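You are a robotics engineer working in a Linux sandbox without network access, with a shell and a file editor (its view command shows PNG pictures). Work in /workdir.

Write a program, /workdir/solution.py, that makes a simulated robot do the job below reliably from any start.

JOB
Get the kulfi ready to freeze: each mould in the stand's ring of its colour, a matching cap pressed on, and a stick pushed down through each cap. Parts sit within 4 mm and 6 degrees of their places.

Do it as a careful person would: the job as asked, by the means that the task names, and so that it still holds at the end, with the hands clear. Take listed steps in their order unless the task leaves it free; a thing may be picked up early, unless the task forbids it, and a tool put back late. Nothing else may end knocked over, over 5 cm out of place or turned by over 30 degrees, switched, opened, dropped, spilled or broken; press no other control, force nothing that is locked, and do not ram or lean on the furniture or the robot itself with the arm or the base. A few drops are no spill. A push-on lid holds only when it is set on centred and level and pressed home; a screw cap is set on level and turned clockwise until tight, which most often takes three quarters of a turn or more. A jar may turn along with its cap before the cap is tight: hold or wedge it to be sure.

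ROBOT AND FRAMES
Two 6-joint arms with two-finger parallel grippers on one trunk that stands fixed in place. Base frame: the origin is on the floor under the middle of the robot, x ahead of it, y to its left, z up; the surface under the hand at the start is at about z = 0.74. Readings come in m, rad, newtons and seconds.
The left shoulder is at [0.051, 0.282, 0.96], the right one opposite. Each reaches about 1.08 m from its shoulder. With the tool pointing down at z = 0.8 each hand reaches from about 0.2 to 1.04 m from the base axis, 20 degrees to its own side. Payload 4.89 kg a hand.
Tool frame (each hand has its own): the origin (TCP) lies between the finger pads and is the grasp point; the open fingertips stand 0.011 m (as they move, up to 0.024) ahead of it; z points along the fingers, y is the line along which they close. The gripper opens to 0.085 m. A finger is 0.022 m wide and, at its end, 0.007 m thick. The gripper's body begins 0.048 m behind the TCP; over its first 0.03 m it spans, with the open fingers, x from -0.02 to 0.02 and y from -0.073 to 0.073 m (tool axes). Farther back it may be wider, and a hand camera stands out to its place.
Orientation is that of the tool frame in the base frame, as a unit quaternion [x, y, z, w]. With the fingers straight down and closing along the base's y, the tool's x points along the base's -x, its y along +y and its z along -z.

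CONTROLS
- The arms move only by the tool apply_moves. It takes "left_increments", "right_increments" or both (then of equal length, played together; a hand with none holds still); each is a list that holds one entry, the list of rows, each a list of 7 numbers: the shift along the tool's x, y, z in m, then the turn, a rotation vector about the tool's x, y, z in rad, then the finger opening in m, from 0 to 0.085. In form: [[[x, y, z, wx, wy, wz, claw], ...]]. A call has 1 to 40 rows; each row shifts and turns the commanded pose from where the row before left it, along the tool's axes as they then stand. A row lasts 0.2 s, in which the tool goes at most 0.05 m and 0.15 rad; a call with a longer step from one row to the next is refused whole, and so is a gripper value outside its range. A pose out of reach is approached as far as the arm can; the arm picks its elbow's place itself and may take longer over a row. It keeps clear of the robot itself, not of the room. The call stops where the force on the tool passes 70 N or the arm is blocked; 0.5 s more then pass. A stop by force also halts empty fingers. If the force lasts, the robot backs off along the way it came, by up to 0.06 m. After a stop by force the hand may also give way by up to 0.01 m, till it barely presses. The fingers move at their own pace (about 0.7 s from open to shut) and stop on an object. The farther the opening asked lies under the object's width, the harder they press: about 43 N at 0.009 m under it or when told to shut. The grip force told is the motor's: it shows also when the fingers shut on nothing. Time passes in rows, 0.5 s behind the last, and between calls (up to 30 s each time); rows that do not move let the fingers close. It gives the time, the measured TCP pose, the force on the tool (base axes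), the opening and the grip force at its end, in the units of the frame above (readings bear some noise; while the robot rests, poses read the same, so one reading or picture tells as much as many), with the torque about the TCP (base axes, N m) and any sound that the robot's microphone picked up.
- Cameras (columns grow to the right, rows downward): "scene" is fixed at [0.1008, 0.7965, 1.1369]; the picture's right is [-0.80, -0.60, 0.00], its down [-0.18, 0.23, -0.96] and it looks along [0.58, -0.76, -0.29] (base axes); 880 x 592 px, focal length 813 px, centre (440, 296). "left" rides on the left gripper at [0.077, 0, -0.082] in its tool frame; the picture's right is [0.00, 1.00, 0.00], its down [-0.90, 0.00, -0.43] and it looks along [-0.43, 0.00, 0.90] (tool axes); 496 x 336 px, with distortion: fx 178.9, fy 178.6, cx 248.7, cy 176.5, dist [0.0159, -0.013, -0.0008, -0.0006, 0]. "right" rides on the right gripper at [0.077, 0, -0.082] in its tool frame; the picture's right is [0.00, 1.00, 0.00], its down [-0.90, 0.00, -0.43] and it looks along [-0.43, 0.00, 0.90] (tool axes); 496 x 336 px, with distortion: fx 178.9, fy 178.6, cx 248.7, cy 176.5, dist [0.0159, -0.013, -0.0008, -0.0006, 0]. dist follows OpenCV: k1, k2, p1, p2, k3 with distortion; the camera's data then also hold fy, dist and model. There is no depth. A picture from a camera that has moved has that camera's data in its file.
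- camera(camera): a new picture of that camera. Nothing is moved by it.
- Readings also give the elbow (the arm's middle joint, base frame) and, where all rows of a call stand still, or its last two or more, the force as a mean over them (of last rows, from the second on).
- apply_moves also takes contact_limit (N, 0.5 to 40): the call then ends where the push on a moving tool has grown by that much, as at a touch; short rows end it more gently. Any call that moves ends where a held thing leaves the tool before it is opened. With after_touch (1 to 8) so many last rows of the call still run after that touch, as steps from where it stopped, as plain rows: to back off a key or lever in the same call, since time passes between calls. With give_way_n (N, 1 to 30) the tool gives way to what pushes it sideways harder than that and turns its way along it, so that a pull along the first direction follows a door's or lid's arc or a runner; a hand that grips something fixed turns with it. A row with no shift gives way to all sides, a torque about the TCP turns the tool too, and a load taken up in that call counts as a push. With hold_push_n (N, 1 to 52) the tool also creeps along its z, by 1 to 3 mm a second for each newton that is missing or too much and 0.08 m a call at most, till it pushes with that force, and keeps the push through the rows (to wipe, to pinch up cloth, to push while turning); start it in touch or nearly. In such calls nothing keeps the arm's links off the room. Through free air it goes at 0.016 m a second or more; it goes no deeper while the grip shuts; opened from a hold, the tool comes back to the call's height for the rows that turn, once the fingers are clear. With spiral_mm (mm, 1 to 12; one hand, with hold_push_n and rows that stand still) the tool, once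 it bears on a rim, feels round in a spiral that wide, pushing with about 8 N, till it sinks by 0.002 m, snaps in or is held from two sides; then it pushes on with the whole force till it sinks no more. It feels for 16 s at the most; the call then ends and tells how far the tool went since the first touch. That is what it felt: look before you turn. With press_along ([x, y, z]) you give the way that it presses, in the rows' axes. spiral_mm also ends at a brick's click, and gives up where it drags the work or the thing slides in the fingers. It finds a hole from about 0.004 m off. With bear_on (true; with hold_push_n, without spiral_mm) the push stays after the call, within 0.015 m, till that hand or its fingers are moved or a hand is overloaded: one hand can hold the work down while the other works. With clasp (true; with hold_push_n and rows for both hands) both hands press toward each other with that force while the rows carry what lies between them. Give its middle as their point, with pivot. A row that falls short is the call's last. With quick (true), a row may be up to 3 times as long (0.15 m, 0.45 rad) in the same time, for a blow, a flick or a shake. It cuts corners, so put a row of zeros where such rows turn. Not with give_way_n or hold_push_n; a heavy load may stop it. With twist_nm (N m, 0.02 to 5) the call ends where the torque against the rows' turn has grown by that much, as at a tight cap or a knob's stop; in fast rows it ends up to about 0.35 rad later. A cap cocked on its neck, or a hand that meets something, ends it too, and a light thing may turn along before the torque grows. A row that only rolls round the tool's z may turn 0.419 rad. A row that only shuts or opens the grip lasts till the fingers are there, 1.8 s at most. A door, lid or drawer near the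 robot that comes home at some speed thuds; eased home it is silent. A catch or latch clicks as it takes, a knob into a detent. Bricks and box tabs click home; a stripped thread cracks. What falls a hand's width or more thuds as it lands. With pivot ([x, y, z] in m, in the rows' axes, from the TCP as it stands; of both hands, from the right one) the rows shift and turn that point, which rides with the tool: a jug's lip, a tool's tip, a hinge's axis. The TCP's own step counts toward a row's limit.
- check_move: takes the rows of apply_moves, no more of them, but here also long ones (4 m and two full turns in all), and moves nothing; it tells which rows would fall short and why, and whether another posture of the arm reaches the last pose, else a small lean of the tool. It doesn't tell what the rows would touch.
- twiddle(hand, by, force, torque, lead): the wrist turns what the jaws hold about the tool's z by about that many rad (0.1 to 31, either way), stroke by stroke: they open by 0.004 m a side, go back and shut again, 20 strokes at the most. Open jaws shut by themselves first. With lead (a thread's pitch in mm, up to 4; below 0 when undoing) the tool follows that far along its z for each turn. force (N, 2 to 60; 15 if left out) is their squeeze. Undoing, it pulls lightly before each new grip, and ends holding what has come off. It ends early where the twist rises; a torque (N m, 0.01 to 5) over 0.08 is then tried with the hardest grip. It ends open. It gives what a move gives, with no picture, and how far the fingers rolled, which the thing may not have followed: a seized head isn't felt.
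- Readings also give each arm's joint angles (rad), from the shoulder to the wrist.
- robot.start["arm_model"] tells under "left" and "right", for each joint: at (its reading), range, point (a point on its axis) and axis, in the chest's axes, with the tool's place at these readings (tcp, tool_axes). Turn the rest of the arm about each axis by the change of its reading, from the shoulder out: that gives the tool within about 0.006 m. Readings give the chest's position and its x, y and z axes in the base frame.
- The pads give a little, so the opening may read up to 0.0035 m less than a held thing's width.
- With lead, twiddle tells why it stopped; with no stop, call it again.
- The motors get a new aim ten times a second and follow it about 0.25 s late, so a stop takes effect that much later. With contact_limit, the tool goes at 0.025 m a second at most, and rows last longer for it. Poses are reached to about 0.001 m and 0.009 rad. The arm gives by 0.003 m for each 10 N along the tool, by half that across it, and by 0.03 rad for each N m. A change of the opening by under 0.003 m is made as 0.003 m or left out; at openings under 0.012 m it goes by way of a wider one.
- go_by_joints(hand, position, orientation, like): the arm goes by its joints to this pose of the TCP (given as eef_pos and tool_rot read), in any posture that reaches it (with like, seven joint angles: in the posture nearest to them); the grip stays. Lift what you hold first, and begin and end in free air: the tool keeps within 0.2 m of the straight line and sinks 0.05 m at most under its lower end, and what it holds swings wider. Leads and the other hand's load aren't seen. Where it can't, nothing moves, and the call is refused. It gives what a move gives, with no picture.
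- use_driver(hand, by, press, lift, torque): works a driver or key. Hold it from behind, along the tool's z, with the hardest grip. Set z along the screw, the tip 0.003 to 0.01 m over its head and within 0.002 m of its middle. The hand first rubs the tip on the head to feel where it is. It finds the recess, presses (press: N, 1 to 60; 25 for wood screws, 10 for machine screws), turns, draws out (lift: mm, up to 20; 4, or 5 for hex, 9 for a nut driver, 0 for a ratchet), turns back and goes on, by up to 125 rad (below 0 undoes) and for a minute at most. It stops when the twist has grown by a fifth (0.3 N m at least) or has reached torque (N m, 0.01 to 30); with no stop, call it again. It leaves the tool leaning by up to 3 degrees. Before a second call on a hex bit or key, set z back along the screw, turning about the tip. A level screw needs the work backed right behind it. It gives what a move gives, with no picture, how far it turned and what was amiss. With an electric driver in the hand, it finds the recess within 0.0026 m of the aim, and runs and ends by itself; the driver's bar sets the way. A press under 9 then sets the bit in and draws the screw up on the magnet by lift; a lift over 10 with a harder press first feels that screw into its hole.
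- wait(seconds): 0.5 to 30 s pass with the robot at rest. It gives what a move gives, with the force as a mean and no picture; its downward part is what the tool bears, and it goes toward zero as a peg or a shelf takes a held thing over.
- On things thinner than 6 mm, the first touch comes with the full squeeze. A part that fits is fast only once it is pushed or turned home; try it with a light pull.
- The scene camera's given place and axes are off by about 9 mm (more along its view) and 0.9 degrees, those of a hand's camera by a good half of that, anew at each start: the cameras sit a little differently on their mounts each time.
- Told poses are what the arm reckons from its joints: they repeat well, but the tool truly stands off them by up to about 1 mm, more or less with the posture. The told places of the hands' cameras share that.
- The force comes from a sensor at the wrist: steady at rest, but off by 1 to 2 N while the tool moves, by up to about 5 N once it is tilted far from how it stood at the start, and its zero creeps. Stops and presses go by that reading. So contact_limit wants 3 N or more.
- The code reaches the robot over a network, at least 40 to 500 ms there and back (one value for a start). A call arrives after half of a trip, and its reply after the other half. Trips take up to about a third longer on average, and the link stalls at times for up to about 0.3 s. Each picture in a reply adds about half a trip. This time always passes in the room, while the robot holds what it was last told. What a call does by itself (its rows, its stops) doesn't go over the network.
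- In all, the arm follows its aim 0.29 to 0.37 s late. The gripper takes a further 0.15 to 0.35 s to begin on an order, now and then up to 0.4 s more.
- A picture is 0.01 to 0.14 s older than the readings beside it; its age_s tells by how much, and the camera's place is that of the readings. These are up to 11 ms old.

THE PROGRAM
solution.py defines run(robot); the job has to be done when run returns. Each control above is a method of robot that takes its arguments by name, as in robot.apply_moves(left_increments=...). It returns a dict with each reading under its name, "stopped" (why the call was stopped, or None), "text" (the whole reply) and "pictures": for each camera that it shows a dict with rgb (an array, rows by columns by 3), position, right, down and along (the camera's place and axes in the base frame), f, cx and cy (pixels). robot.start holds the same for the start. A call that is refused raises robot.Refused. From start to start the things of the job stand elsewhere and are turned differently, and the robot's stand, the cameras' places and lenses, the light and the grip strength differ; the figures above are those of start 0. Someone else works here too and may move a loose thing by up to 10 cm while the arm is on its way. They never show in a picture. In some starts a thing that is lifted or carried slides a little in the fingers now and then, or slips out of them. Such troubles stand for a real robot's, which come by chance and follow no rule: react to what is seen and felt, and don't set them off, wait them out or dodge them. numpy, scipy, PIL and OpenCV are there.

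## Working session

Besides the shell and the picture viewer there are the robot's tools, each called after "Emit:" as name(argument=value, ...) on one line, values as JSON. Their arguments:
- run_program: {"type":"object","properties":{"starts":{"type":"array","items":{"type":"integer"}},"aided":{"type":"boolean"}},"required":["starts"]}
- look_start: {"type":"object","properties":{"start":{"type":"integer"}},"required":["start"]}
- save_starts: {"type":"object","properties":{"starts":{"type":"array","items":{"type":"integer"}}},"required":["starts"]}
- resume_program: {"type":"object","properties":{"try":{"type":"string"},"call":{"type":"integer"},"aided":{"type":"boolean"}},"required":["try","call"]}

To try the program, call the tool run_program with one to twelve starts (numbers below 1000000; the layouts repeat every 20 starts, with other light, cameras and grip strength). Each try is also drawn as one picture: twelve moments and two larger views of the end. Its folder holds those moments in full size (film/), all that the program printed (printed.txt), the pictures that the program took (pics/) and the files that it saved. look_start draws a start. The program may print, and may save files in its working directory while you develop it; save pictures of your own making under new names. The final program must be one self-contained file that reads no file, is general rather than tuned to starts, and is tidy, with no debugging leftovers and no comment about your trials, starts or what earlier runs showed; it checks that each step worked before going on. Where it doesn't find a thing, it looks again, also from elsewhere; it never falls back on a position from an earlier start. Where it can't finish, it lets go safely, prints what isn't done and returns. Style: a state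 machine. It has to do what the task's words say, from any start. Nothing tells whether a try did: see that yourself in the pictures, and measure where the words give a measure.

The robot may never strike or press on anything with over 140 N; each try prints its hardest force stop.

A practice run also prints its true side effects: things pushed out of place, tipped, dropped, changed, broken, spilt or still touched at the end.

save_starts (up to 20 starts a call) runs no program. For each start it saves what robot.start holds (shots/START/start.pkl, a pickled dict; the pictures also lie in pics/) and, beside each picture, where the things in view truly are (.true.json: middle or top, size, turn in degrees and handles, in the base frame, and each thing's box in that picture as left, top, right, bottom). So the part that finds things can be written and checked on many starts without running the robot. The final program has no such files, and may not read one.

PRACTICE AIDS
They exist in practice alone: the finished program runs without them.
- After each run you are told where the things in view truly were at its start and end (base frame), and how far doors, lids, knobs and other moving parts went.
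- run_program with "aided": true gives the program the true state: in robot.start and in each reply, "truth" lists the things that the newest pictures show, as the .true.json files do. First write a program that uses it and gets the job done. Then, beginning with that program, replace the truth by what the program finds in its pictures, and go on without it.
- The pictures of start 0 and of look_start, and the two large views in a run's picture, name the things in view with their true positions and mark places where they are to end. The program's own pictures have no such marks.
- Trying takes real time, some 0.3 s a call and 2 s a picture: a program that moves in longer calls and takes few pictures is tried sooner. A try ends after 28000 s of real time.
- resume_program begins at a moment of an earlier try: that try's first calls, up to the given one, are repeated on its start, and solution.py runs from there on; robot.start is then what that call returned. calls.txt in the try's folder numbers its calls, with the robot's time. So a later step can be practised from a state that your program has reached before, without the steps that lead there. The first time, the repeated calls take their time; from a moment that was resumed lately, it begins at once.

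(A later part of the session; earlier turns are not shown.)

View /tmp/v314.png

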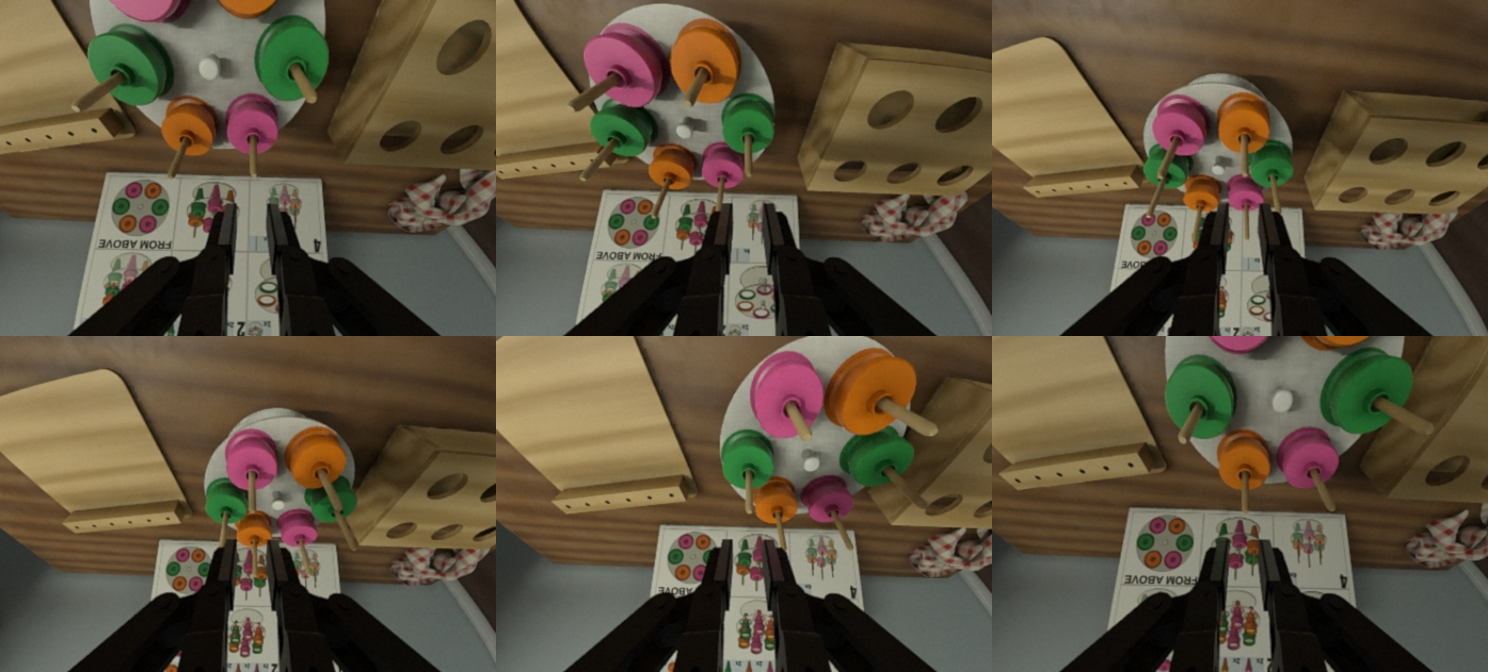

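View /workdir/runs/025_start314/film.png

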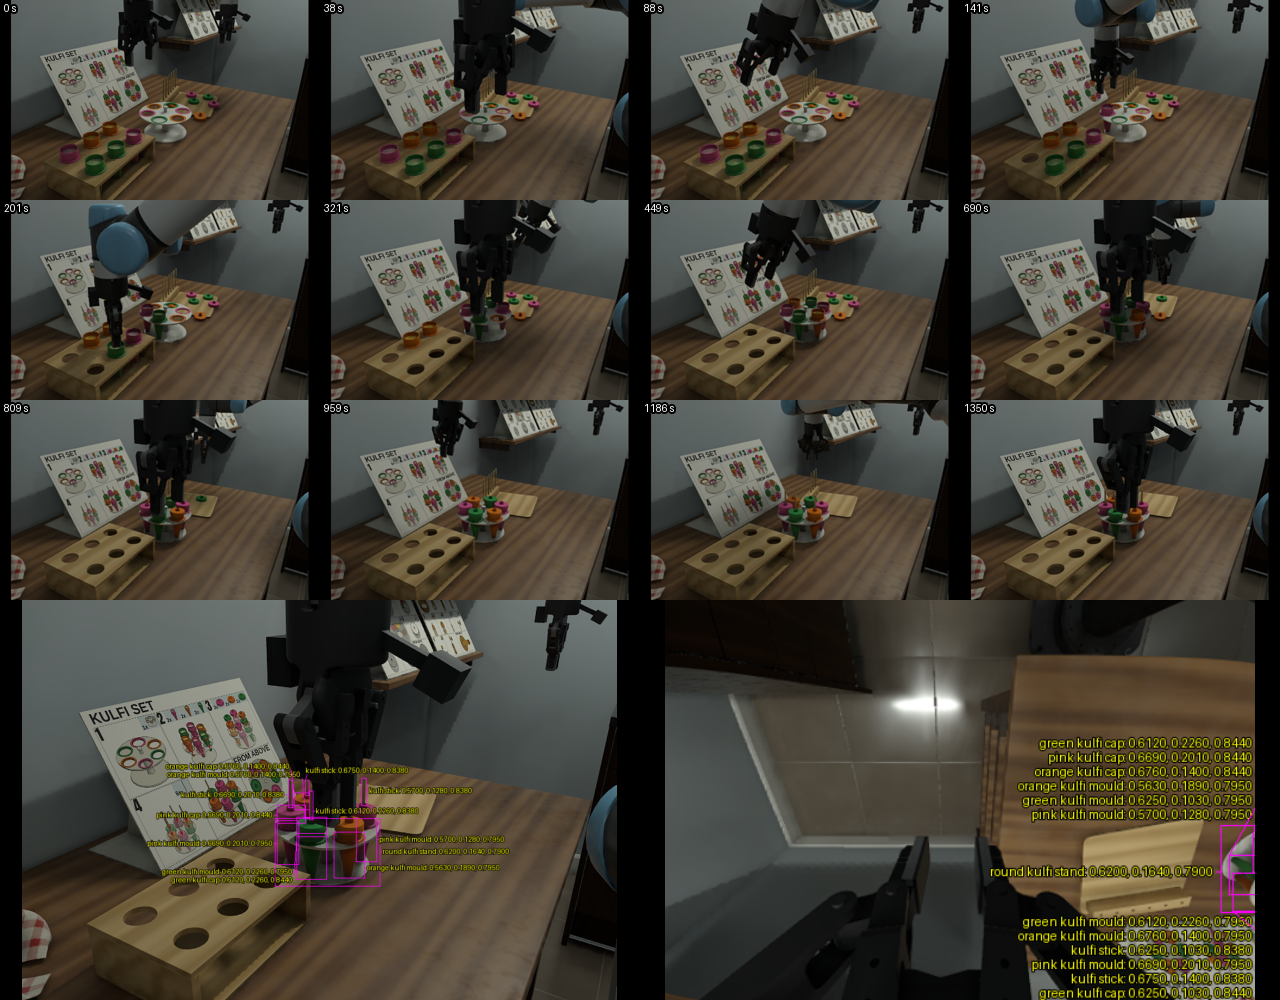

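```bash
cd /workdir; cat src/e_job.py
```

```text
# ------------------------------------------------------------------ the job

class State(Enum):
    LOCATE = auto()
    CALIBRATE = auto()
    SURVEY = auto()
    SEARCH = auto()
    STUDY = auto()
    CHOOSE = auto()
    EXAMINE = auto()
    GRASP = auto()
    CARRY = auto()
    SEAT_MOULD = auto()
    PRESS_CAP = auto()
    PUSH_STICK = auto()
    CHECK = auto()
    SET_DOWN = auto()
    NUDGE = auto()
    RECOVER = auto()
    INSPECT = auto()
    PARK = auto()
    DONE = auto()


class Job:
    TRIES_PER_ERRAND, SETBACKS_PER_STEP, SETBACKS_IN_ALL, ROUNDS_IN_VAIN = 5, 20, 70, 4

    def __init__(self, robot):
        self.robot = robot
        self.arms = [Arm(robot, "left"), Arm(robot, "right")]
        self.uncalibrated, self.out = list(self.arms), list(self.arms)
        self.scene = Scene()
        self.planner = Planner(self.scene, self.arms)
        self.views, self.leads, self.finds = [], [], []
        self.errand = self.push = self.surveyed = None
        self.surveys = self.in_vain = 0
        self.setbacks, self.abandoned = Counter(), set()

    def run(self):
        state = State.LOCATE
        while state is not State.DONE:
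            try:
                state = getattr(self, state.name.lower())()
            except (Setback, self.robot.Refused) as trouble:
                print(f"{state.name.lower()}: {trouble}")
                state = self.after_setback(state)
        self.report()

    def after_setback(self, state):
        self.setbacks[(self.errand.part.kind, self.errand.ring) if self.errand else None] += 1
        if state in (State.EXAMINE, State.GRASP) and not self.errand.held:
            self.scene.phantoms.append(self.errand.part)
        if state is State.RECOVER and self.errand:
            self.errand.tries += 3
        excess = sum(self.setbacks.values()) - self.SETBACKS_IN_ALL
        if excess > 15:
            return State.DONE
        if state is State.PARK or (excess > 0 and not self.held):
            return State.PARK
        return State.RECOVER

    def report(self):
        undone = [f"{COLOURS[k % 3]} ring {k + 1} has no {KINDS[stage]}"
                  for k, stage in enumerate(self.stand.stages) if stage != FINISHED]
        print("Not done: " + "; ".join(undone) if undone else "Done: six moulds seated, capped and given sticks.")

    @property
    def stand(self):
        return self.scene.stand

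    @property
    def kind(self):
        """The kind of part whose turn it is, or FINISHED."""
        return min((stage for k, stage in enumerate(self.stand.stages) if k not in self.abandoned), default=FINISHED)

    @property
    def held(self):
        """The part that is in the fingers, in the tool frame, or None."""
        return self.errand.held if self.errand and self.errand.arm.holding else None

    @property
    def rigour(self):
        """The share of the usual evidence that is asked of a find; it falls with each search in vain."""
        return 1 - 0.12 * self.in_vain

    def waiting(self):
        return [k for k, stage in enumerate(self.stand.stages) if stage == self.kind and k not in self.abandoned]

    def missing(self):
        """The colours in which parts of the present kind are not accounted for."""
        colours = [None] if self.kind == STICK else range(3)
        return [colour for colour in colours if self.scene.lack(self.kind, colour) > 0]

    # ---------------------------------------------------------- looking

    def use(self, arm):
        """Make room for this arm by parking the other."""
        for other in [other for other in self.out if other is not arm]:
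            home = Pose(np.array([0.40, np.sign(other.base[1]) * 0.52, self.stand.table + 0.3]), attitude(0.0))
            other.travel(home, self.scene.height() + 0.02)
            self.out.remove(other)
        self.out = [arm] if arm else []
        return arm

    def arm_for(self, point):
        return min(self.arms, key=lambda arm: apart(arm.base, point) + 0.1 * (arm not in self.out))

    def vantage(self, arm, pose):
        """The pose, shifted toward or away from the shoulder until it is within reach and clear, or None."""
        obstacles, inward = self.scene.obstacles(), -0.01 * level(arm.outward(pose.p))
        for near in (pose.shifted(k * inward) for k in sorted(range(-25, 40), key=abs)):
            middles, radii = arm.spheres(near, arm.opening)
            free = arm.spare(near) > 0.004 and obstacles.room(middles, radii).min() > 0.006
            if free and not self.scene.behind_card(middles):
                return near
        return None

    def look_from(self, arm, pose):
        if not (pose := self.vantage(arm, pose)):
            raise Setback(f"a viewpoint is out of the {arm.side} hand's reach")
        self.use(arm).travel(pose, self.scene.height(self.held))
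        return arm.look()

    def overview(self, arm, target, lean):
        return self.look_from(arm, arm.viewpoint(target, attitude(0.0, lean), self.stand.table + 0.29))

    def tour(self, stops):
        """Each arm's views of its side of the table; a stop gives x from the stand, one of two lanes, and the lean."""
        middle = self.stand.centre - PLATE_RISE * UP + 0.05 * (self.surveys > 1) * level(2.1 * self.surveys)
        lanes = {"left": (0.04, 0.28), "right": (-0.17, -0.39)}
        return [self.overview(arm, middle + [x, lanes[arm.side][lane], 0], lean)
                for arm in sorted(self.arms, key=lambda arm: arm not in self.out) for x, lane, lean in stops]

    def sight_stand(self, view):
        """The stand as the view shows it, or None."""
        screens = self.held.carried_to(view.tool).screens() if self.held else ()
        found, fit = fit_stand(view, self.stand, 0.0002, (4, 3, 2), screens)
        return found if fit.support > 0.55 and fit.count > 100 else find_stand(view, self.stand, screens=screens)

    def view_stand(self, arm, viewpoint):
        """A view from viewpoint() in which the stand is where it was last measured."""
        for _ in range(4):
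            pose = viewpoint()
            view = self.look_from(arm, pose)
            found = self.sight_stand(view)
            steady = found and apart(found.rings(), self.stand.rings()).max() < 0.006
            found = found or self.sight_stand(self.look_from(arm, pose.shifted(0.12 * UP)))
            if not found:
                break
            self.scene.stand = found
            if steady:
                return view
        raise Setback("the stand is not to be seen")

    def measure_seated(self, view, kind, k, screens=()):
        """The part of this kind in ring k as the view shows it, or None."""
        nominal = self.stand.seated(kind, k)
        screens = [*screens, *(drum for j in range(6) if j != k for drum in self.stand.load(j))]
        if kind == MOULD:
            return nominal if wall_tint(view, nominal, screens) > 0.7 else None
        if kind == STICK:
            return nominal if shaft_cover(view, self.stand.seated(CAP, k)) > 0.6 else None
        backdrop = self.stand.backdrop(k % 3)
        cap, fit = fit_part([view], nominal, (0.002, 0.002, 0.0003), 0.02, (3, 2, 1.5), screens, backdrop)
        return cap if fit.support > 0.5 else None

    def sight_seated(self, arm, kind, k):
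        """The part of this kind in ring k as seen aslant from one side or another, or None."""
        for turn in (0.5, -0.6):
            r = attitude(arm.outward(self.stand.centre) + turn, 0.35 if kind == STICK else 0.55)
            view = self.view_stand(arm, lambda: arm.viewpoint(self.stand.rings()[k], r, self.scene.height()))
            if part := self.measure_seated(view, kind, k):
                return part
        return None

    def measure_upright(self, views, old):
        """An upright loose part measured again near where it was seen, or None."""
        if old.kind == STICK:
            part, score = refine_stick(views, old)
            return part if score > 0.45 else None
        screens = self.stand.screens() + [drum for other in self.scene.loose for drum in other.drums()]
        backdrop = self.stand.backdrop(old.colour)
        shift, tilt = (((0.004, 0.004, 0.0002), 0.003), ((0.004, 0.004, 0.003), 0.15))[old.kind]
        part, fit = fit_part(views, old, shift, tilt, (6, 4, 3, 2, 1.5), screens, backdrop)
        last = fit_part(views[-1:], part, (0.0003,) * 3, 0.005, (1.5,), screens, backdrop)[1]
        return part if min(fit.support, last.support) > 0.35 else None

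    def measure_fallen(self, views, part, lead):
        """A part that was hunted for, fitted more closely if it may be upright; a cap is turned the right way round."""
        rim = self.stand.seated(MOULD, 0).head[2]
        if part.kind == MOULD and part.tilt < 0.5 and abs(part.head[2] - rim) < 0.012:
            return self.measure_upright(views, part.placed(np.array([*part.head[:2], rim]), UP)) or part
        if part.kind != CAP:
            return part
        others, sides = self.stand.parts() + self.scene.loose, (part, part.reversed())
        screens = self.stand.frame() + [drum for other in others for drum in other.drums()]
        fits = [fit_part(views, side, (0.003,) * 3, 0.15, (5, 4, 3, 2, 1.5), screens) for side in sides]
        ratings = [bore_shade(views, cap) + fit.support + 0.1 * cap.axis @ lead.axis for cap, fit in fits]
        fitted, fit = fits[np.argmax(ratings)]
        if fitted.tilt < 0.5 and fit.support > 0.4:
            return fitted
        part = max(part, part.reversed(), key=lambda side: side.axis @ fitted.axis)
        return part if part.tilt < 2.7 else part.placed(part.middle - CAP_SKIRT / 2 * UP, -UP)

    def measure_held(self, view):
        """Measure how the part sits in the fingers."""
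        part = self.held.carried_to(view.tool)
        if part.kind == STICK:
            tip = held_tip(view, part)
            if tip is None:
                raise Setback("the held stick's tip is not to be seen")
            axis = unit(part.head - self.errand.hold.depth * part.axis - tip)
            part = part.placed(tip + STICK_LENGTH * axis, axis)
        else:
            part, fit = fit_part([view], part, (0.003, 0.003, 0.001), 0.03, (6, 4, 2, 1.5))
            if fit.support < 0.3:
                raise Setback(f"the held {part.name} is not to be seen")
        self.errand.held = part.held_at(view.tool)
        return part

    # ---------------------------------------------------------- handling

    def lower(self, clearance, overshoot):
        """Lower the held part to its goal; how far above it the part met something."""
        arm, held, goal = self.errand.arm, self.errand.held, self.errand.goal
        arm.travel(goal.at_height(self.scene.height(held)), self.scene.height(held))
        if not arm.feel(goal.shifted((clearance + 0.008) * UP), 5):
            goal = arm.trimmed(goal, held.foot)
            if not (arm.feel(goal.shifted((clearance + 0.002) * UP), 5) or arm.feel(goal.shifted(-overshoot * UP), 4)):
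                raise Setback(f"the {held.name} met nothing where its place should be")
        return self.short_by()

    def short_by(self):
        return self.errand.arm.pose.p[2] - self.errand.goal.p[2]

    def gauge_stick(self):
        """Touch the cap's face with the stick to learn how far it hangs out of the fingers."""
        errand, arm = self.errand, self.errand.arm
        beside = arm.aim.shifted(0.012 * UP + arm.aim.r.apply([0.0, 0.015, 0.0]))
        arm.move(arm.aim.shifted(0.012 * UP), beside, step=0.01)
        if arm.feel(beside.shifted(-0.028 * UP), 4):
            stick = errand.held.carried_to(arm.pose)
            slid = stick.foot[2] - self.stand.seated(CAP, errand.ring).head[2]
            errand.held = stick.placed(stick.head - slid * stick.axis, stick.axis).held_at(arm.pose)

    def poke_round(self):
        """Try for the cap's hole with the stick at points around the goal; whether the stick went in."""
        arm, mouth = self.errand.arm, self.errand.goal.shifted((STICK_LENGTH - STICK_PROUD) * UP)
        inner, outer = 0.002 * level(np.arange(6) * np.pi / 3), 0.004 * level(np.arange(10) * np.pi / 5)
        for offset in [*inner, *outer]:
            above = mouth.shifted(offset + 0.006 * UP)
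            arm.move(arm.aim.at_height(above.p[2]), above, step=0.01)
            if not arm.feel(above.shifted(-0.022 * UP), 4):
                return True
        return False

    def ease_out(self, part):
        """Free a part that was just gripped from what is around it; the pose from which it can go straight up."""
        arm, legs = self.errand.arm, self.scene.way_out(part)
        if not legs and not part.fallen:
            return arm.aim.shifted(0.02 * part.axis)
        legs = legs or [0.003 * UP if part.tilt > 0.7 else 0.02 * part.axis]
        for shift in [*legs, 0.08 * UP]:
            if arm.feel(arm.aim.shifted(shift), 8):
                raise Setback(f"the {part.name} is caught on something")
        return arm.aim

    def let_go(self):
        """Open the fingers and take the hand off the part."""
        arm, hold = self.errand.arm, self.errand.hold
        arm.grip(hold.wide)
        self.errand.held = None
        if arm.aim.p[2] < self.scene.height():
            off = arm.aim.shifted(0.035 * hold.aslant * arm.aim.back)
            arm.rise(off, max(self.scene.height(), off.p[2] + 0.02))

    # ---------------------------------------------------------- the states

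    def locate(self):
        for x, y in ((0.62, 0.2), (0.7, 0.45), (0.7, -0.05), (0.5, 0.3), (0.6, -0.3)):
            view = self.overview(self.arms[int(y < 0)], np.array([x, y, self.stand.table]), 0.2)
            found = find_stand(view, self.stand, 0.01 if self.uncalibrated else 0.0002)
            if found:
                self.scene.stand = found.moved([*found.centre[:2], self.stand.centre[2], found.angle])
                if self.uncalibrated:
                    return State.CALIBRATE
                return State.CHECK if self.errand and self.errand.tries else State.SURVEY
        raise Setback("no stand found")

    def calibrate(self):
        arm, centre = self.uncalibrated[0], self.stand.centre
        outward = arm.outward(centre)
        for base_lean in np.arange(0, 0.8, 0.1):
            poses = []
            for spin, lean, roll, rise in ((0, 0, 0, 0.125), (1.4, 0, 0, 0.125), (1.4, 0, 0.3, 0.125),
                                           (0, 0.45, 0, 0.11), (-1.4, 0, -0.3, 0.125), (-1.4, 0, 0, 0.125),
                                           (0, 0, 0, 0.185)):
                tilt = Rotation.from_rotvec(-(base_lean + lean) * level(outward + np.pi / 2))
                axis = (tilt * Rotation.from_rotvec(roll * level(outward))).apply(UP)
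                poses.append(arm.viewpoint(centre, attitude(outward + spin, 0.0, axis), centre[2] + rise))
            if min(arm.spare(pose) for pose in poses) > 0.005:
                break
        stand = solve_mount(arm, [self.look_from(arm, pose) for pose in poses], self.stand)
        if stand is None:
            raise Setback(f"the {arm.side} camera's views of the stand disagree")
        self.scene.stand = stand
        self.uncalibrated.remove(arm)
        return State.CALIBRATE if self.uncalibrated else State.SURVEY

    def survey(self):
        """Look over the table for the parts that stand upright."""
        self.surveys = self.surveys + 1 if self.surveyed == self.kind else 0
        self.errand, self.surveyed = None, self.kind
        self.views = self.tour(((0.05, 0, 0.4), (0.13, 0, 0.14), (0.13, 1, 0.14), (0.05, 1, 0.4)))
        self.scene.card = find_card(self.views, self.stand)
        for arm in self.arms:
            arm.fence = Obstacles(self.scene.card, 0.0) if self.scene.card else None
        self.scene.take_stock(self.views, self.kind, self.rigour)
        return State.SEARCH if self.kind == STICK or self.missing() else State.CHOOSE

    def search(self):
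        """Look straight down on the table, too, and gather leads to the parts that are still missing."""
        self.views += self.tour(((-0.12, 1, -0.3), (0.1, 1, -0.3), (0.1, 0, -0.3), (-0.12, 0, -0.3)))
        self.scene.take_stock(self.views, self.kind, self.rigour)
        leads = []
        for colour in self.missing():
            hunt = self.scene.hunt(self.views, self.kind, colour)
            leads += [(rating, part) for rating, part in hunt.find(self.stand.centre, (0.34, 0.6), 0.17)[:5]
                      if rating > hunt.LEAD and not self.scene.behind_card(part.middle - 0.015 * level(0.0))]
        self.leads, self.finds = self.scene.ranked(leads), []
        return State.STUDY

    def study(self):
        """Follow up the next lead with close views; finds that are not sure wait until no lead is left."""
        self.leads = [lead for lead in self.leads if lead.colour in self.missing()]
        if not self.leads:
            for part in self.scene.ranked(self.finds):
                self.scene.enter(part)
            self.finds = []
            return State.CHOOSE
        lead = self.leads.pop(0)
        arm = self.arm_for(lead.middle)
        poses = [arm.viewpoint(lead.middle, attitude(arm.outward(lead.middle) + turn, lean), self.scene.height())
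                 for turn, lean in ((-1.6, 0.45), (-0.5, 0.45), (0.5, 0.45), (1.6, 0.45), (0.0, -0.1), (0.0, -0.6))]
        views = [self.look_from(arm, pose) for pose in poses if self.vantage(arm, pose)]
        if apart(lead.middle, self.stand.centre) < 0.2:
            self.scene.stand = next(filter(None, map(self.sight_stand, reversed(views))), self.stand)
        hunt = self.scene.hunt(views, lead.kind, lead.colour)
        for rating, part in hunt.find(lead.middle, 0.09)[:1]:
            if rating > hunt.SURE:
                self.scene.enter(self.measure_fallen(views, part, lead))
            elif rating > hunt.LIKELY * self.rigour:
                self.finds.append((rating, self.measure_fallen(views, part, lead)))
        return State.STUDY

    def choose(self):
        self.errand = None
        self.abandoned |= {k for k in self.waiting() if self.setbacks[self.kind, k] >= self.SETBACKS_PER_STEP}
        if self.kind == FINISHED:
            return State.INSPECT
        if self.surveyed != self.kind:
            return State.SURVEY
        self.errand = self.planner.next_errand(self.kind, self.waiting(), self.out, self.setbacks)
        if self.errand:
            self.setbacks[self.kind, self.errand.ring] += self.errand.relay
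            return State.GRASP if self.errand.part.fallen else State.EXAMINE
        if self.in_vain or not self.scene.failed_grasps:
            lying = [part for part in self.scene.loose if part.kind == self.kind and (part.fallen or part.kind == CAP)]
            self.push = self.planner.best_nudge(lying)
            if self.push:
                self.setbacks[self.kind, self.waiting()[0]] += 2
                return State.NUDGE
        self.scene.phantoms, self.scene.failed_grasps = [], []
        self.in_vain += 1
        if self.in_vain <= self.ROUNDS_IN_VAIN:
            return State.LOCATE
        self.abandoned |= set(self.waiting())
        self.in_vain = 0
        return State.CHOOSE

    def examine(self):
        """Measure an upright part from close by, just before it is taken."""
        errand, arm, old, scene = self.errand, self.use(self.errand.arm), self.errand.part, self.scene
        arm.opening = errand.hold.wide
        if old.kind == STICK:
            views = [self.look_from(arm, arm.viewpoint(old.head - 0.03 * UP, attitude(turn, 0.6), scene.height()))
                     for turn in (-0.6, 0.6)]
        else:
            hover = errand.hold.pose(old, errand.heading).shifted(0.02 * old.axis + 0.025 * UP)
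            above = hover.at_height(max(scene.height(), hover.p[2] + 0.03))
            step = 0.09 * level(errand.heading + np.pi / 2)
            beside = max(above.shifted(-step), above.shifted(step), key=arm.spare)
            views = [self.look_from(arm, beside)]
            arm.move(above)
            if arm.feel(hover, 6):
                raise Setback(f"the hand met something on its way to the {old.name}")
            views.append(arm.look())
        scene.loose = scene.others(old)
        part = self.measure_upright(views, old)
        if part is None or (part.kind == CAP and bore_shade(views, part) < bore_shade(views, part.reversed())):
            raise Setback(f"the {old.name} does not stand where it was seen")
        errand.part = part
        scene.loose.append(part)
        cost = self.planner.cost(arm, part, errand.hold, errand.heading, scene.obstacles(part))
        if cost > min(self.planner.best_take(arm, part, errand.hold)[0] + 1.5, IMPOSSIBLE - 1):
            self.setbacks[part.kind, errand.ring] += 1
            return State.CHOOSE
        return State.GRASP

    def grasp(self):
        errand, arm, part, hold = self.errand, self.use(self.errand.arm), self.errand.part, self.errand.hold
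        far, near, goal = hold.approach(part, errand.heading)
        way, arm.opening = unit(goal.p - near.p), hold.wide
        height = max(far.p[2], self.scene.height() * (part.fallen or part.kind == STICK))
        arm.travel(far.at_height(height), height)
        self.scene.failed_grasps.append(Pose(part.head - hold.depth * part.axis, goal.r))
        self.scene.sticks_touched |= part.kind == STICK
        if arm.feel(far, 6) or arm.feel(near, 6):
            raise Setback(f"the hand met something on its way to the {part.name}")
        touched = arm.feel(arm.trimmed(goal, np.zeros(3)).shifted(hold.probe * way), 4)
        short = (goal.p - arm.pose.p) @ way
        if short > hold.slack or (part.kind == CAP and hold.probe and short < -hold.slack):
            raise Setback(f"the fingers did not come down round the {part.name} as expected")
        held = part.held_at(arm.pose.shifted(short * way * bool(touched and hold.probe)))
        if touched:
            arm.send([arm.aim.shifted(-(0.0005 if hold.aslant else 0.0012) * way)] * 2)
        arm.grip(hold.shut)
        if not arm.holding:
            raise Setback(f"the fingers did not close on the {part.name}")
        lifted = self.ease_out(part)
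        self.scene.failed_grasps.pop()
        self.scene.loose = self.scene.others(part)
        errand.held = held.placed(held.head * [1, 0, 1], unit(held.axis * [1, 0, 1]))
        arm.rise(lifted, self.scene.height(errand.held))
        return State.SET_DOWN if errand.relay else State.CARRY

    def carry(self):
        """Bring the part over the stand and measure both in one view; look again if it has shifted much."""
        errand, arm, kind = self.errand, self.errand.arm, self.errand.part.kind
        errand.tries += 1
        heading = None

        def viewpoint():
            nonlocal heading
            for k in [errand.ring] + [k for k in self.waiting() if errand.part.colour in (None, k % 3)]:
                cost, heading = self.planner.best_put(arm, kind, k, errand.hold, 0.006)
                if cost < IMPOSSIBLE:
                    errand.ring = k
                    return self.scene.lookout(arm, attitude(heading, errand.hold.lean), errand.held)
            errand.tries = self.TRIES_PER_ERRAND
            raise Setback(f"the ring is no longer within the {arm.side} hand's reach")

        for _ in range(3):
            view, expected = self.view_stand(arm, viewpoint), errand.held.foot
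            if not self.held:
                raise Setback(f"the {errand.part.name} is no longer in the hand")
            part = self.measure_held(view)
            if np.linalg.norm(errand.held.foot - expected) < 0.008:
                break
        place = self.stand.seated(kind, errand.ring)
        if kind == STICK and (cap := self.measure_seated(view, CAP, errand.ring, part.screens())):
            place = place.placed(np.array([*cap.head[:2], place.head[2]]), UP)
        errand.aim_at(place, heading)
        return (State.SEAT_MOULD, State.PRESS_CAP, State.PUSH_STICK)[kind]

    def seat_mould(self):
        if not -0.006 < self.lower(0.02, 0.008) < 0.012:
            raise Setback(f"the {self.errand.part.name} did not come to rest in its ring")
        self.errand.home = True
        self.let_go()
        return State.CHECK

    def press_cap(self):
        errand, arm = self.errand, self.errand.arm
        arm.snapped = False
        if self.lower(CAP_SKIRT, 0.005) > 0.006:
            arm.spiral(4)
        if self.short_by() > 0.006:
            raise Setback(f"the {errand.part.name} did not go over its mould's rim")
        touch = arm.aim
        for depth in (0.008, 0.012, 0.016, 0.020, 0.023):
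            if not arm.snapped:
                arm.send(arm.path(arm.aim, touch.shifted(-depth * UP), 0.002) + [touch.shifted(-depth * UP)] * 2)
        arm.send(arm.path(arm.aim, touch.shifted(-0.001 * UP), 0.004))
        if not arm.snapped:
            raise Setback(f"the {errand.part.name} did not snap home")
        errand.home = True
        self.let_go()
        return State.CHECK

    def push_stick(self):
        errand, arm, stroke = self.errand, self.errand.arm, STICK_LENGTH - STICK_PROUD
        if self.lower(stroke, 0.012) > stroke - 0.016:
            if errand.tries in (1, 4):
                self.gauge_stick()
            if errand.tries in (1, 4) or not self.poke_round():
                raise Setback("the stick missed the hole in the cap")
        if self.short_by() > 0.003:
            arm.feel(arm.aim.at_height(errand.goal.p[2] - 0.012), 8)
        if self.short_by() > 0.03:
            raise Setback("the stick did not go down through the cap")
        errand.home = True
        self.let_go()
        return State.CHECK

    def check(self):
        """See whether the part is in its ring, be it put there or dropped."""
        errand, kind, k = self.errand, self.errand.part.kind, self.errand.ring
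        errand.tries = 0
        part = self.sight_seated(errand.arm, kind, k)
        if part is None:
            print(f"check: the {errand.part.name} is not seen in its ring")
            self.setbacks[kind, k] += 1
            return State.SURVEY
        if errand.home or kind == STICK:
            self.stand.stages[k] += 1
            self.surveys = self.in_vain = 0
        else:
            self.scene.loose.append(part)
        return State.CHOOSE

    def set_down(self):
        """Lay the held part on a free spot, or else put it back where it came from."""
        errand, arm, part = self.errand, self.errand.arm, self.errand.part
        errand.tries = max(errand.tries, self.TRIES_PER_ERRAND) + 1
        cost, heading, place = self.planner.best_rest(arm, part, errand.hold)
        if cost >= IMPOSSIBLE:
            heading, place = errand.heading, part
        errand.aim_at(place, heading)
        arm.travel(errand.goal.at_height(self.scene.height(errand.held)), self.scene.height(errand.held))
        tipping = place is not part and part.kind == CAP and 0 < place.tilt < np.pi / 2
        arm.feel(errand.goal.shifted(-(0.004 if tipping else 0.014) * UP), 4)
        if not self.held:
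            raise Setback(f"the {part.name} is no longer in the hand")
        self.let_go()
        self.errand, self.leads = None, [place] * place.fallen
        self.scene.loose += [place] * (not place.fallen)
        return State.STUDY

    def nudge(self):
        """Push a part that cannot be gripped into the open, then look for it again."""
        (arm, part, start, shift), height = self.push, self.scene.height()
        self.use(arm).opening = 0.0
        far = start.shifted(0.04 * start.back)
        arm.travel(far.at_height(height), height)
        self.scene.loose = self.scene.others(part)
        self.scene.nudged_from.append(start.outer(FINGERTIP * UP))
        hindered = arm.feel(far, 5) or arm.feel(start.shifted(0.006 * start.back), 5)
        if not hindered:
            if arm.feel(start.shifted(-0.006 * (part.kind == STICK) * start.back), 4):
                arm.send([arm.aim.shifted(0.0015 * UP)] * 2)
            hindered = arm.feel(arm.aim.shifted(shift), 3.5)
        arm.rise(arm.aim.shifted(0.04 * start.back), height)
        if hindered:
            raise Setback(f"the hand met something while it pushed the {part.name}")
        self.leads = [part.placed(part.head + 0.6 * shift, part.axis)]
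        return State.STUDY

    def recover(self):
        errand = self.errand
        if self.held and errand.tries < self.TRIES_PER_ERRAND + 2:
            errand.arm.rise(errand.arm.aim, self.scene.height(self.held))
            return State.SET_DOWN if errand.relay or errand.tries >= self.TRIES_PER_ERRAND else State.CARRY
        if self.held:
            errand.arm.feel(errand.arm.aim.at_height(self.stand.table), 4)
        if errand:
            self.let_go()
        return State.LOCATE

    def inspect(self):
        """Look at each finished ring once more; one that shows no stick is taken up again."""
        arm = self.arm_for(self.stand.centre)
        for k, stage in enumerate(self.stand.stages):
            if stage == FINISHED and not self.sight_seated(arm, STICK, k):
                self.stand.stages[k] = CAPPED
                self.setbacks[STICK, k] += self.SETBACKS_PER_STEP // 2
        return State.PARK if self.kind == FINISHED else State.SURVEY

    def park(self):
        self.use(None)
        return State.DONE


def run(robot):
    Job(robot).run()
```

```bash
cd /workdir; ls; ls runs | tail -30; cat t49.py; cat runs/025_start305/printed.txt | head -80
```

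```text
bench.py
build.sh
cov0.pkl
cov1.pkl
cov2.pkl
dev.py
dump.py
e1.py
e2.py
e3.py
ed.py
exp_collect.py
exp_drop.py
exp_juggle.py
exp_nudge.py
extra_b.py
g1.py
g2.py
g3.py
harness.py
heldsticks.pkl
heldsticks214.pkl
layouts.pkl
lib0.py
mkexp.sh
mkjug.sh
mont.py
o1.txt
o2.txt
pics
runs
shots
solution.py
solution_v7_final.py
solution_v8_final.py
src
src_v1
src_v2
src_v3
src_v4
src_v5
src_v6
src_v7
src_v8
st.sh
start0
story.py
t1.py
t10.py
t11.py
t12.py
t13.py
t14.py
t15.py
t16.py
t17.py
t18.py
t19.py
t2.py
t20.py
t21.py
t22.py
t23.py
t24.py
t25.py
t26.py
t27.py
t28.py
t29.py
t3.py
t30.py
t31.py
t32.py
t33.py
t34.py
t35.py
t36.py
t37.py
t38.py
t39.py
t4.py
t40.py
t41.py
t42.py
t43.py
t44.py
t45.py
t46.py
t47.py
t48.py
t49.py
t5.py
t50.py
t51.py
t52.py
t6.py
t7.py
t8.py
t9.py
vis0.py
023_start214
023_start215
023_start216
023_start217
023_start218
023_start219
023_start220
023_start221
023_start222
023_start223
024_start134
024_start154
024_start213
024_start214
024_start216
024_start218
024_start223
024_start54
025_start304
025_start305
025_start306
025_start307
025_start308
025_start309
025_start310
025_start311
025_start312
025_start313
025_start314
025_start315
# rebuild views of a run without a log
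from dev import *
import json,re
def entry(d,n,w=0.085):
    j=json.load(open('%s/pics/%s.json'%(d,n))); j['rgb']=cv2.imread('%s/pics/%s.png'%(d,n))[...,::-1].copy()
    cam=Rotation.from_matrix(np.array([j['right'],j['down'],j['along']]).T)
    r=cam*CAM.inv()
    return dict(pic=j,p=np.array(j['position'])-r.apply(LENS),q=r.as_quat(),w=w,cam=n.split('_')[1],truth=[])
e0=pickle.load(open('heldsticks.pkl','rb'))[-1]; r0=Rotation.from_quat(e0['q']); j=e0['pic']
CAM=r0.inv()*Rotation.from_matrix(np.array([j['right'],j['down'],j['along']]).T); LENS=r0.inv().apply(np.array(j['position'])-e0['p'])
def names(d): return sorted((f.split('/')[-1][:-5] for f in glob.glob(d+'/pics/*.json')),key=lambda n:int(n.split('_')[0]))
def calib(d):
    N=[n for n in names(d) if not n.startswith('000')]; A={}
    first={'left':[n for n in N if 'left' in n][1:8],'right':[n for n in N if 'right' in n][:7]}
    for h in first:
        a=A[h]=FakeArm(); a.stand=solve_mount(a,[a.view(entry(d,n)) for n in first[h]],Stand(np.array([0,0,0.818]),0.5))
    return A
if __name__=='__main__':
    print(LENS); d='runs/023_start214'; A=calib(d); print(A['left'].mount,A['left'].stand)
    out=[]
    for n,lean in (('509_left',0),('571_left',0)):
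        e=entry(d,n,0.005); a=A['left']; v=a.view(e)
        held=Part(STICK,None,np.array([0,0,0.005-0.015]),-UP); st=held.carried_to(v.tool)
        tip=held_tip(v,st); print(n,v.project(st.foot),v.project(tip),v.tool.inner(tip))
        s=find_stand(v,Stand(a.stand.centre,a.stand.angle,[2]*6))
        e.update(mount=a.mount,balance=a.balance,stand=(s.centre,s.angle,s.stages),held=(STICK,None,held.head,held.axis,False),part=None,loose=[],id=('214',n)); out.append(e)
    pickle.dump(out,open('heldsticks214.pkl','wb'))
check: the stand is not to be seen
grasp: the fingers did not close on the stick
nudge: the hand met something while it pushed the stick
examine: the stick does not stand where it was seen
examine: the stick does not stand where it was seen
grasp: the fingers did not close on the stick
grasp: the fingers did not close on the stick
grasp: the fingers did not close on the stick
examine: the stick does not stand where it was seen
examine: the stick does not stand where it was seen
examine: the stick does not stand where it was seen
examine: the stick does not stand where it was seen
grasp: the fingers did not close on the stick
examine: the stick does not stand where it was seen
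examine: the stick does not stand where it was seen
examine: the stick does not stand where it was seen
grasp: the fingers did not close on the stick
examine: the stick does not stand where it was seen
examine: the stick does not stand where it was seen
Not done: pink ring 1 has no stick
```

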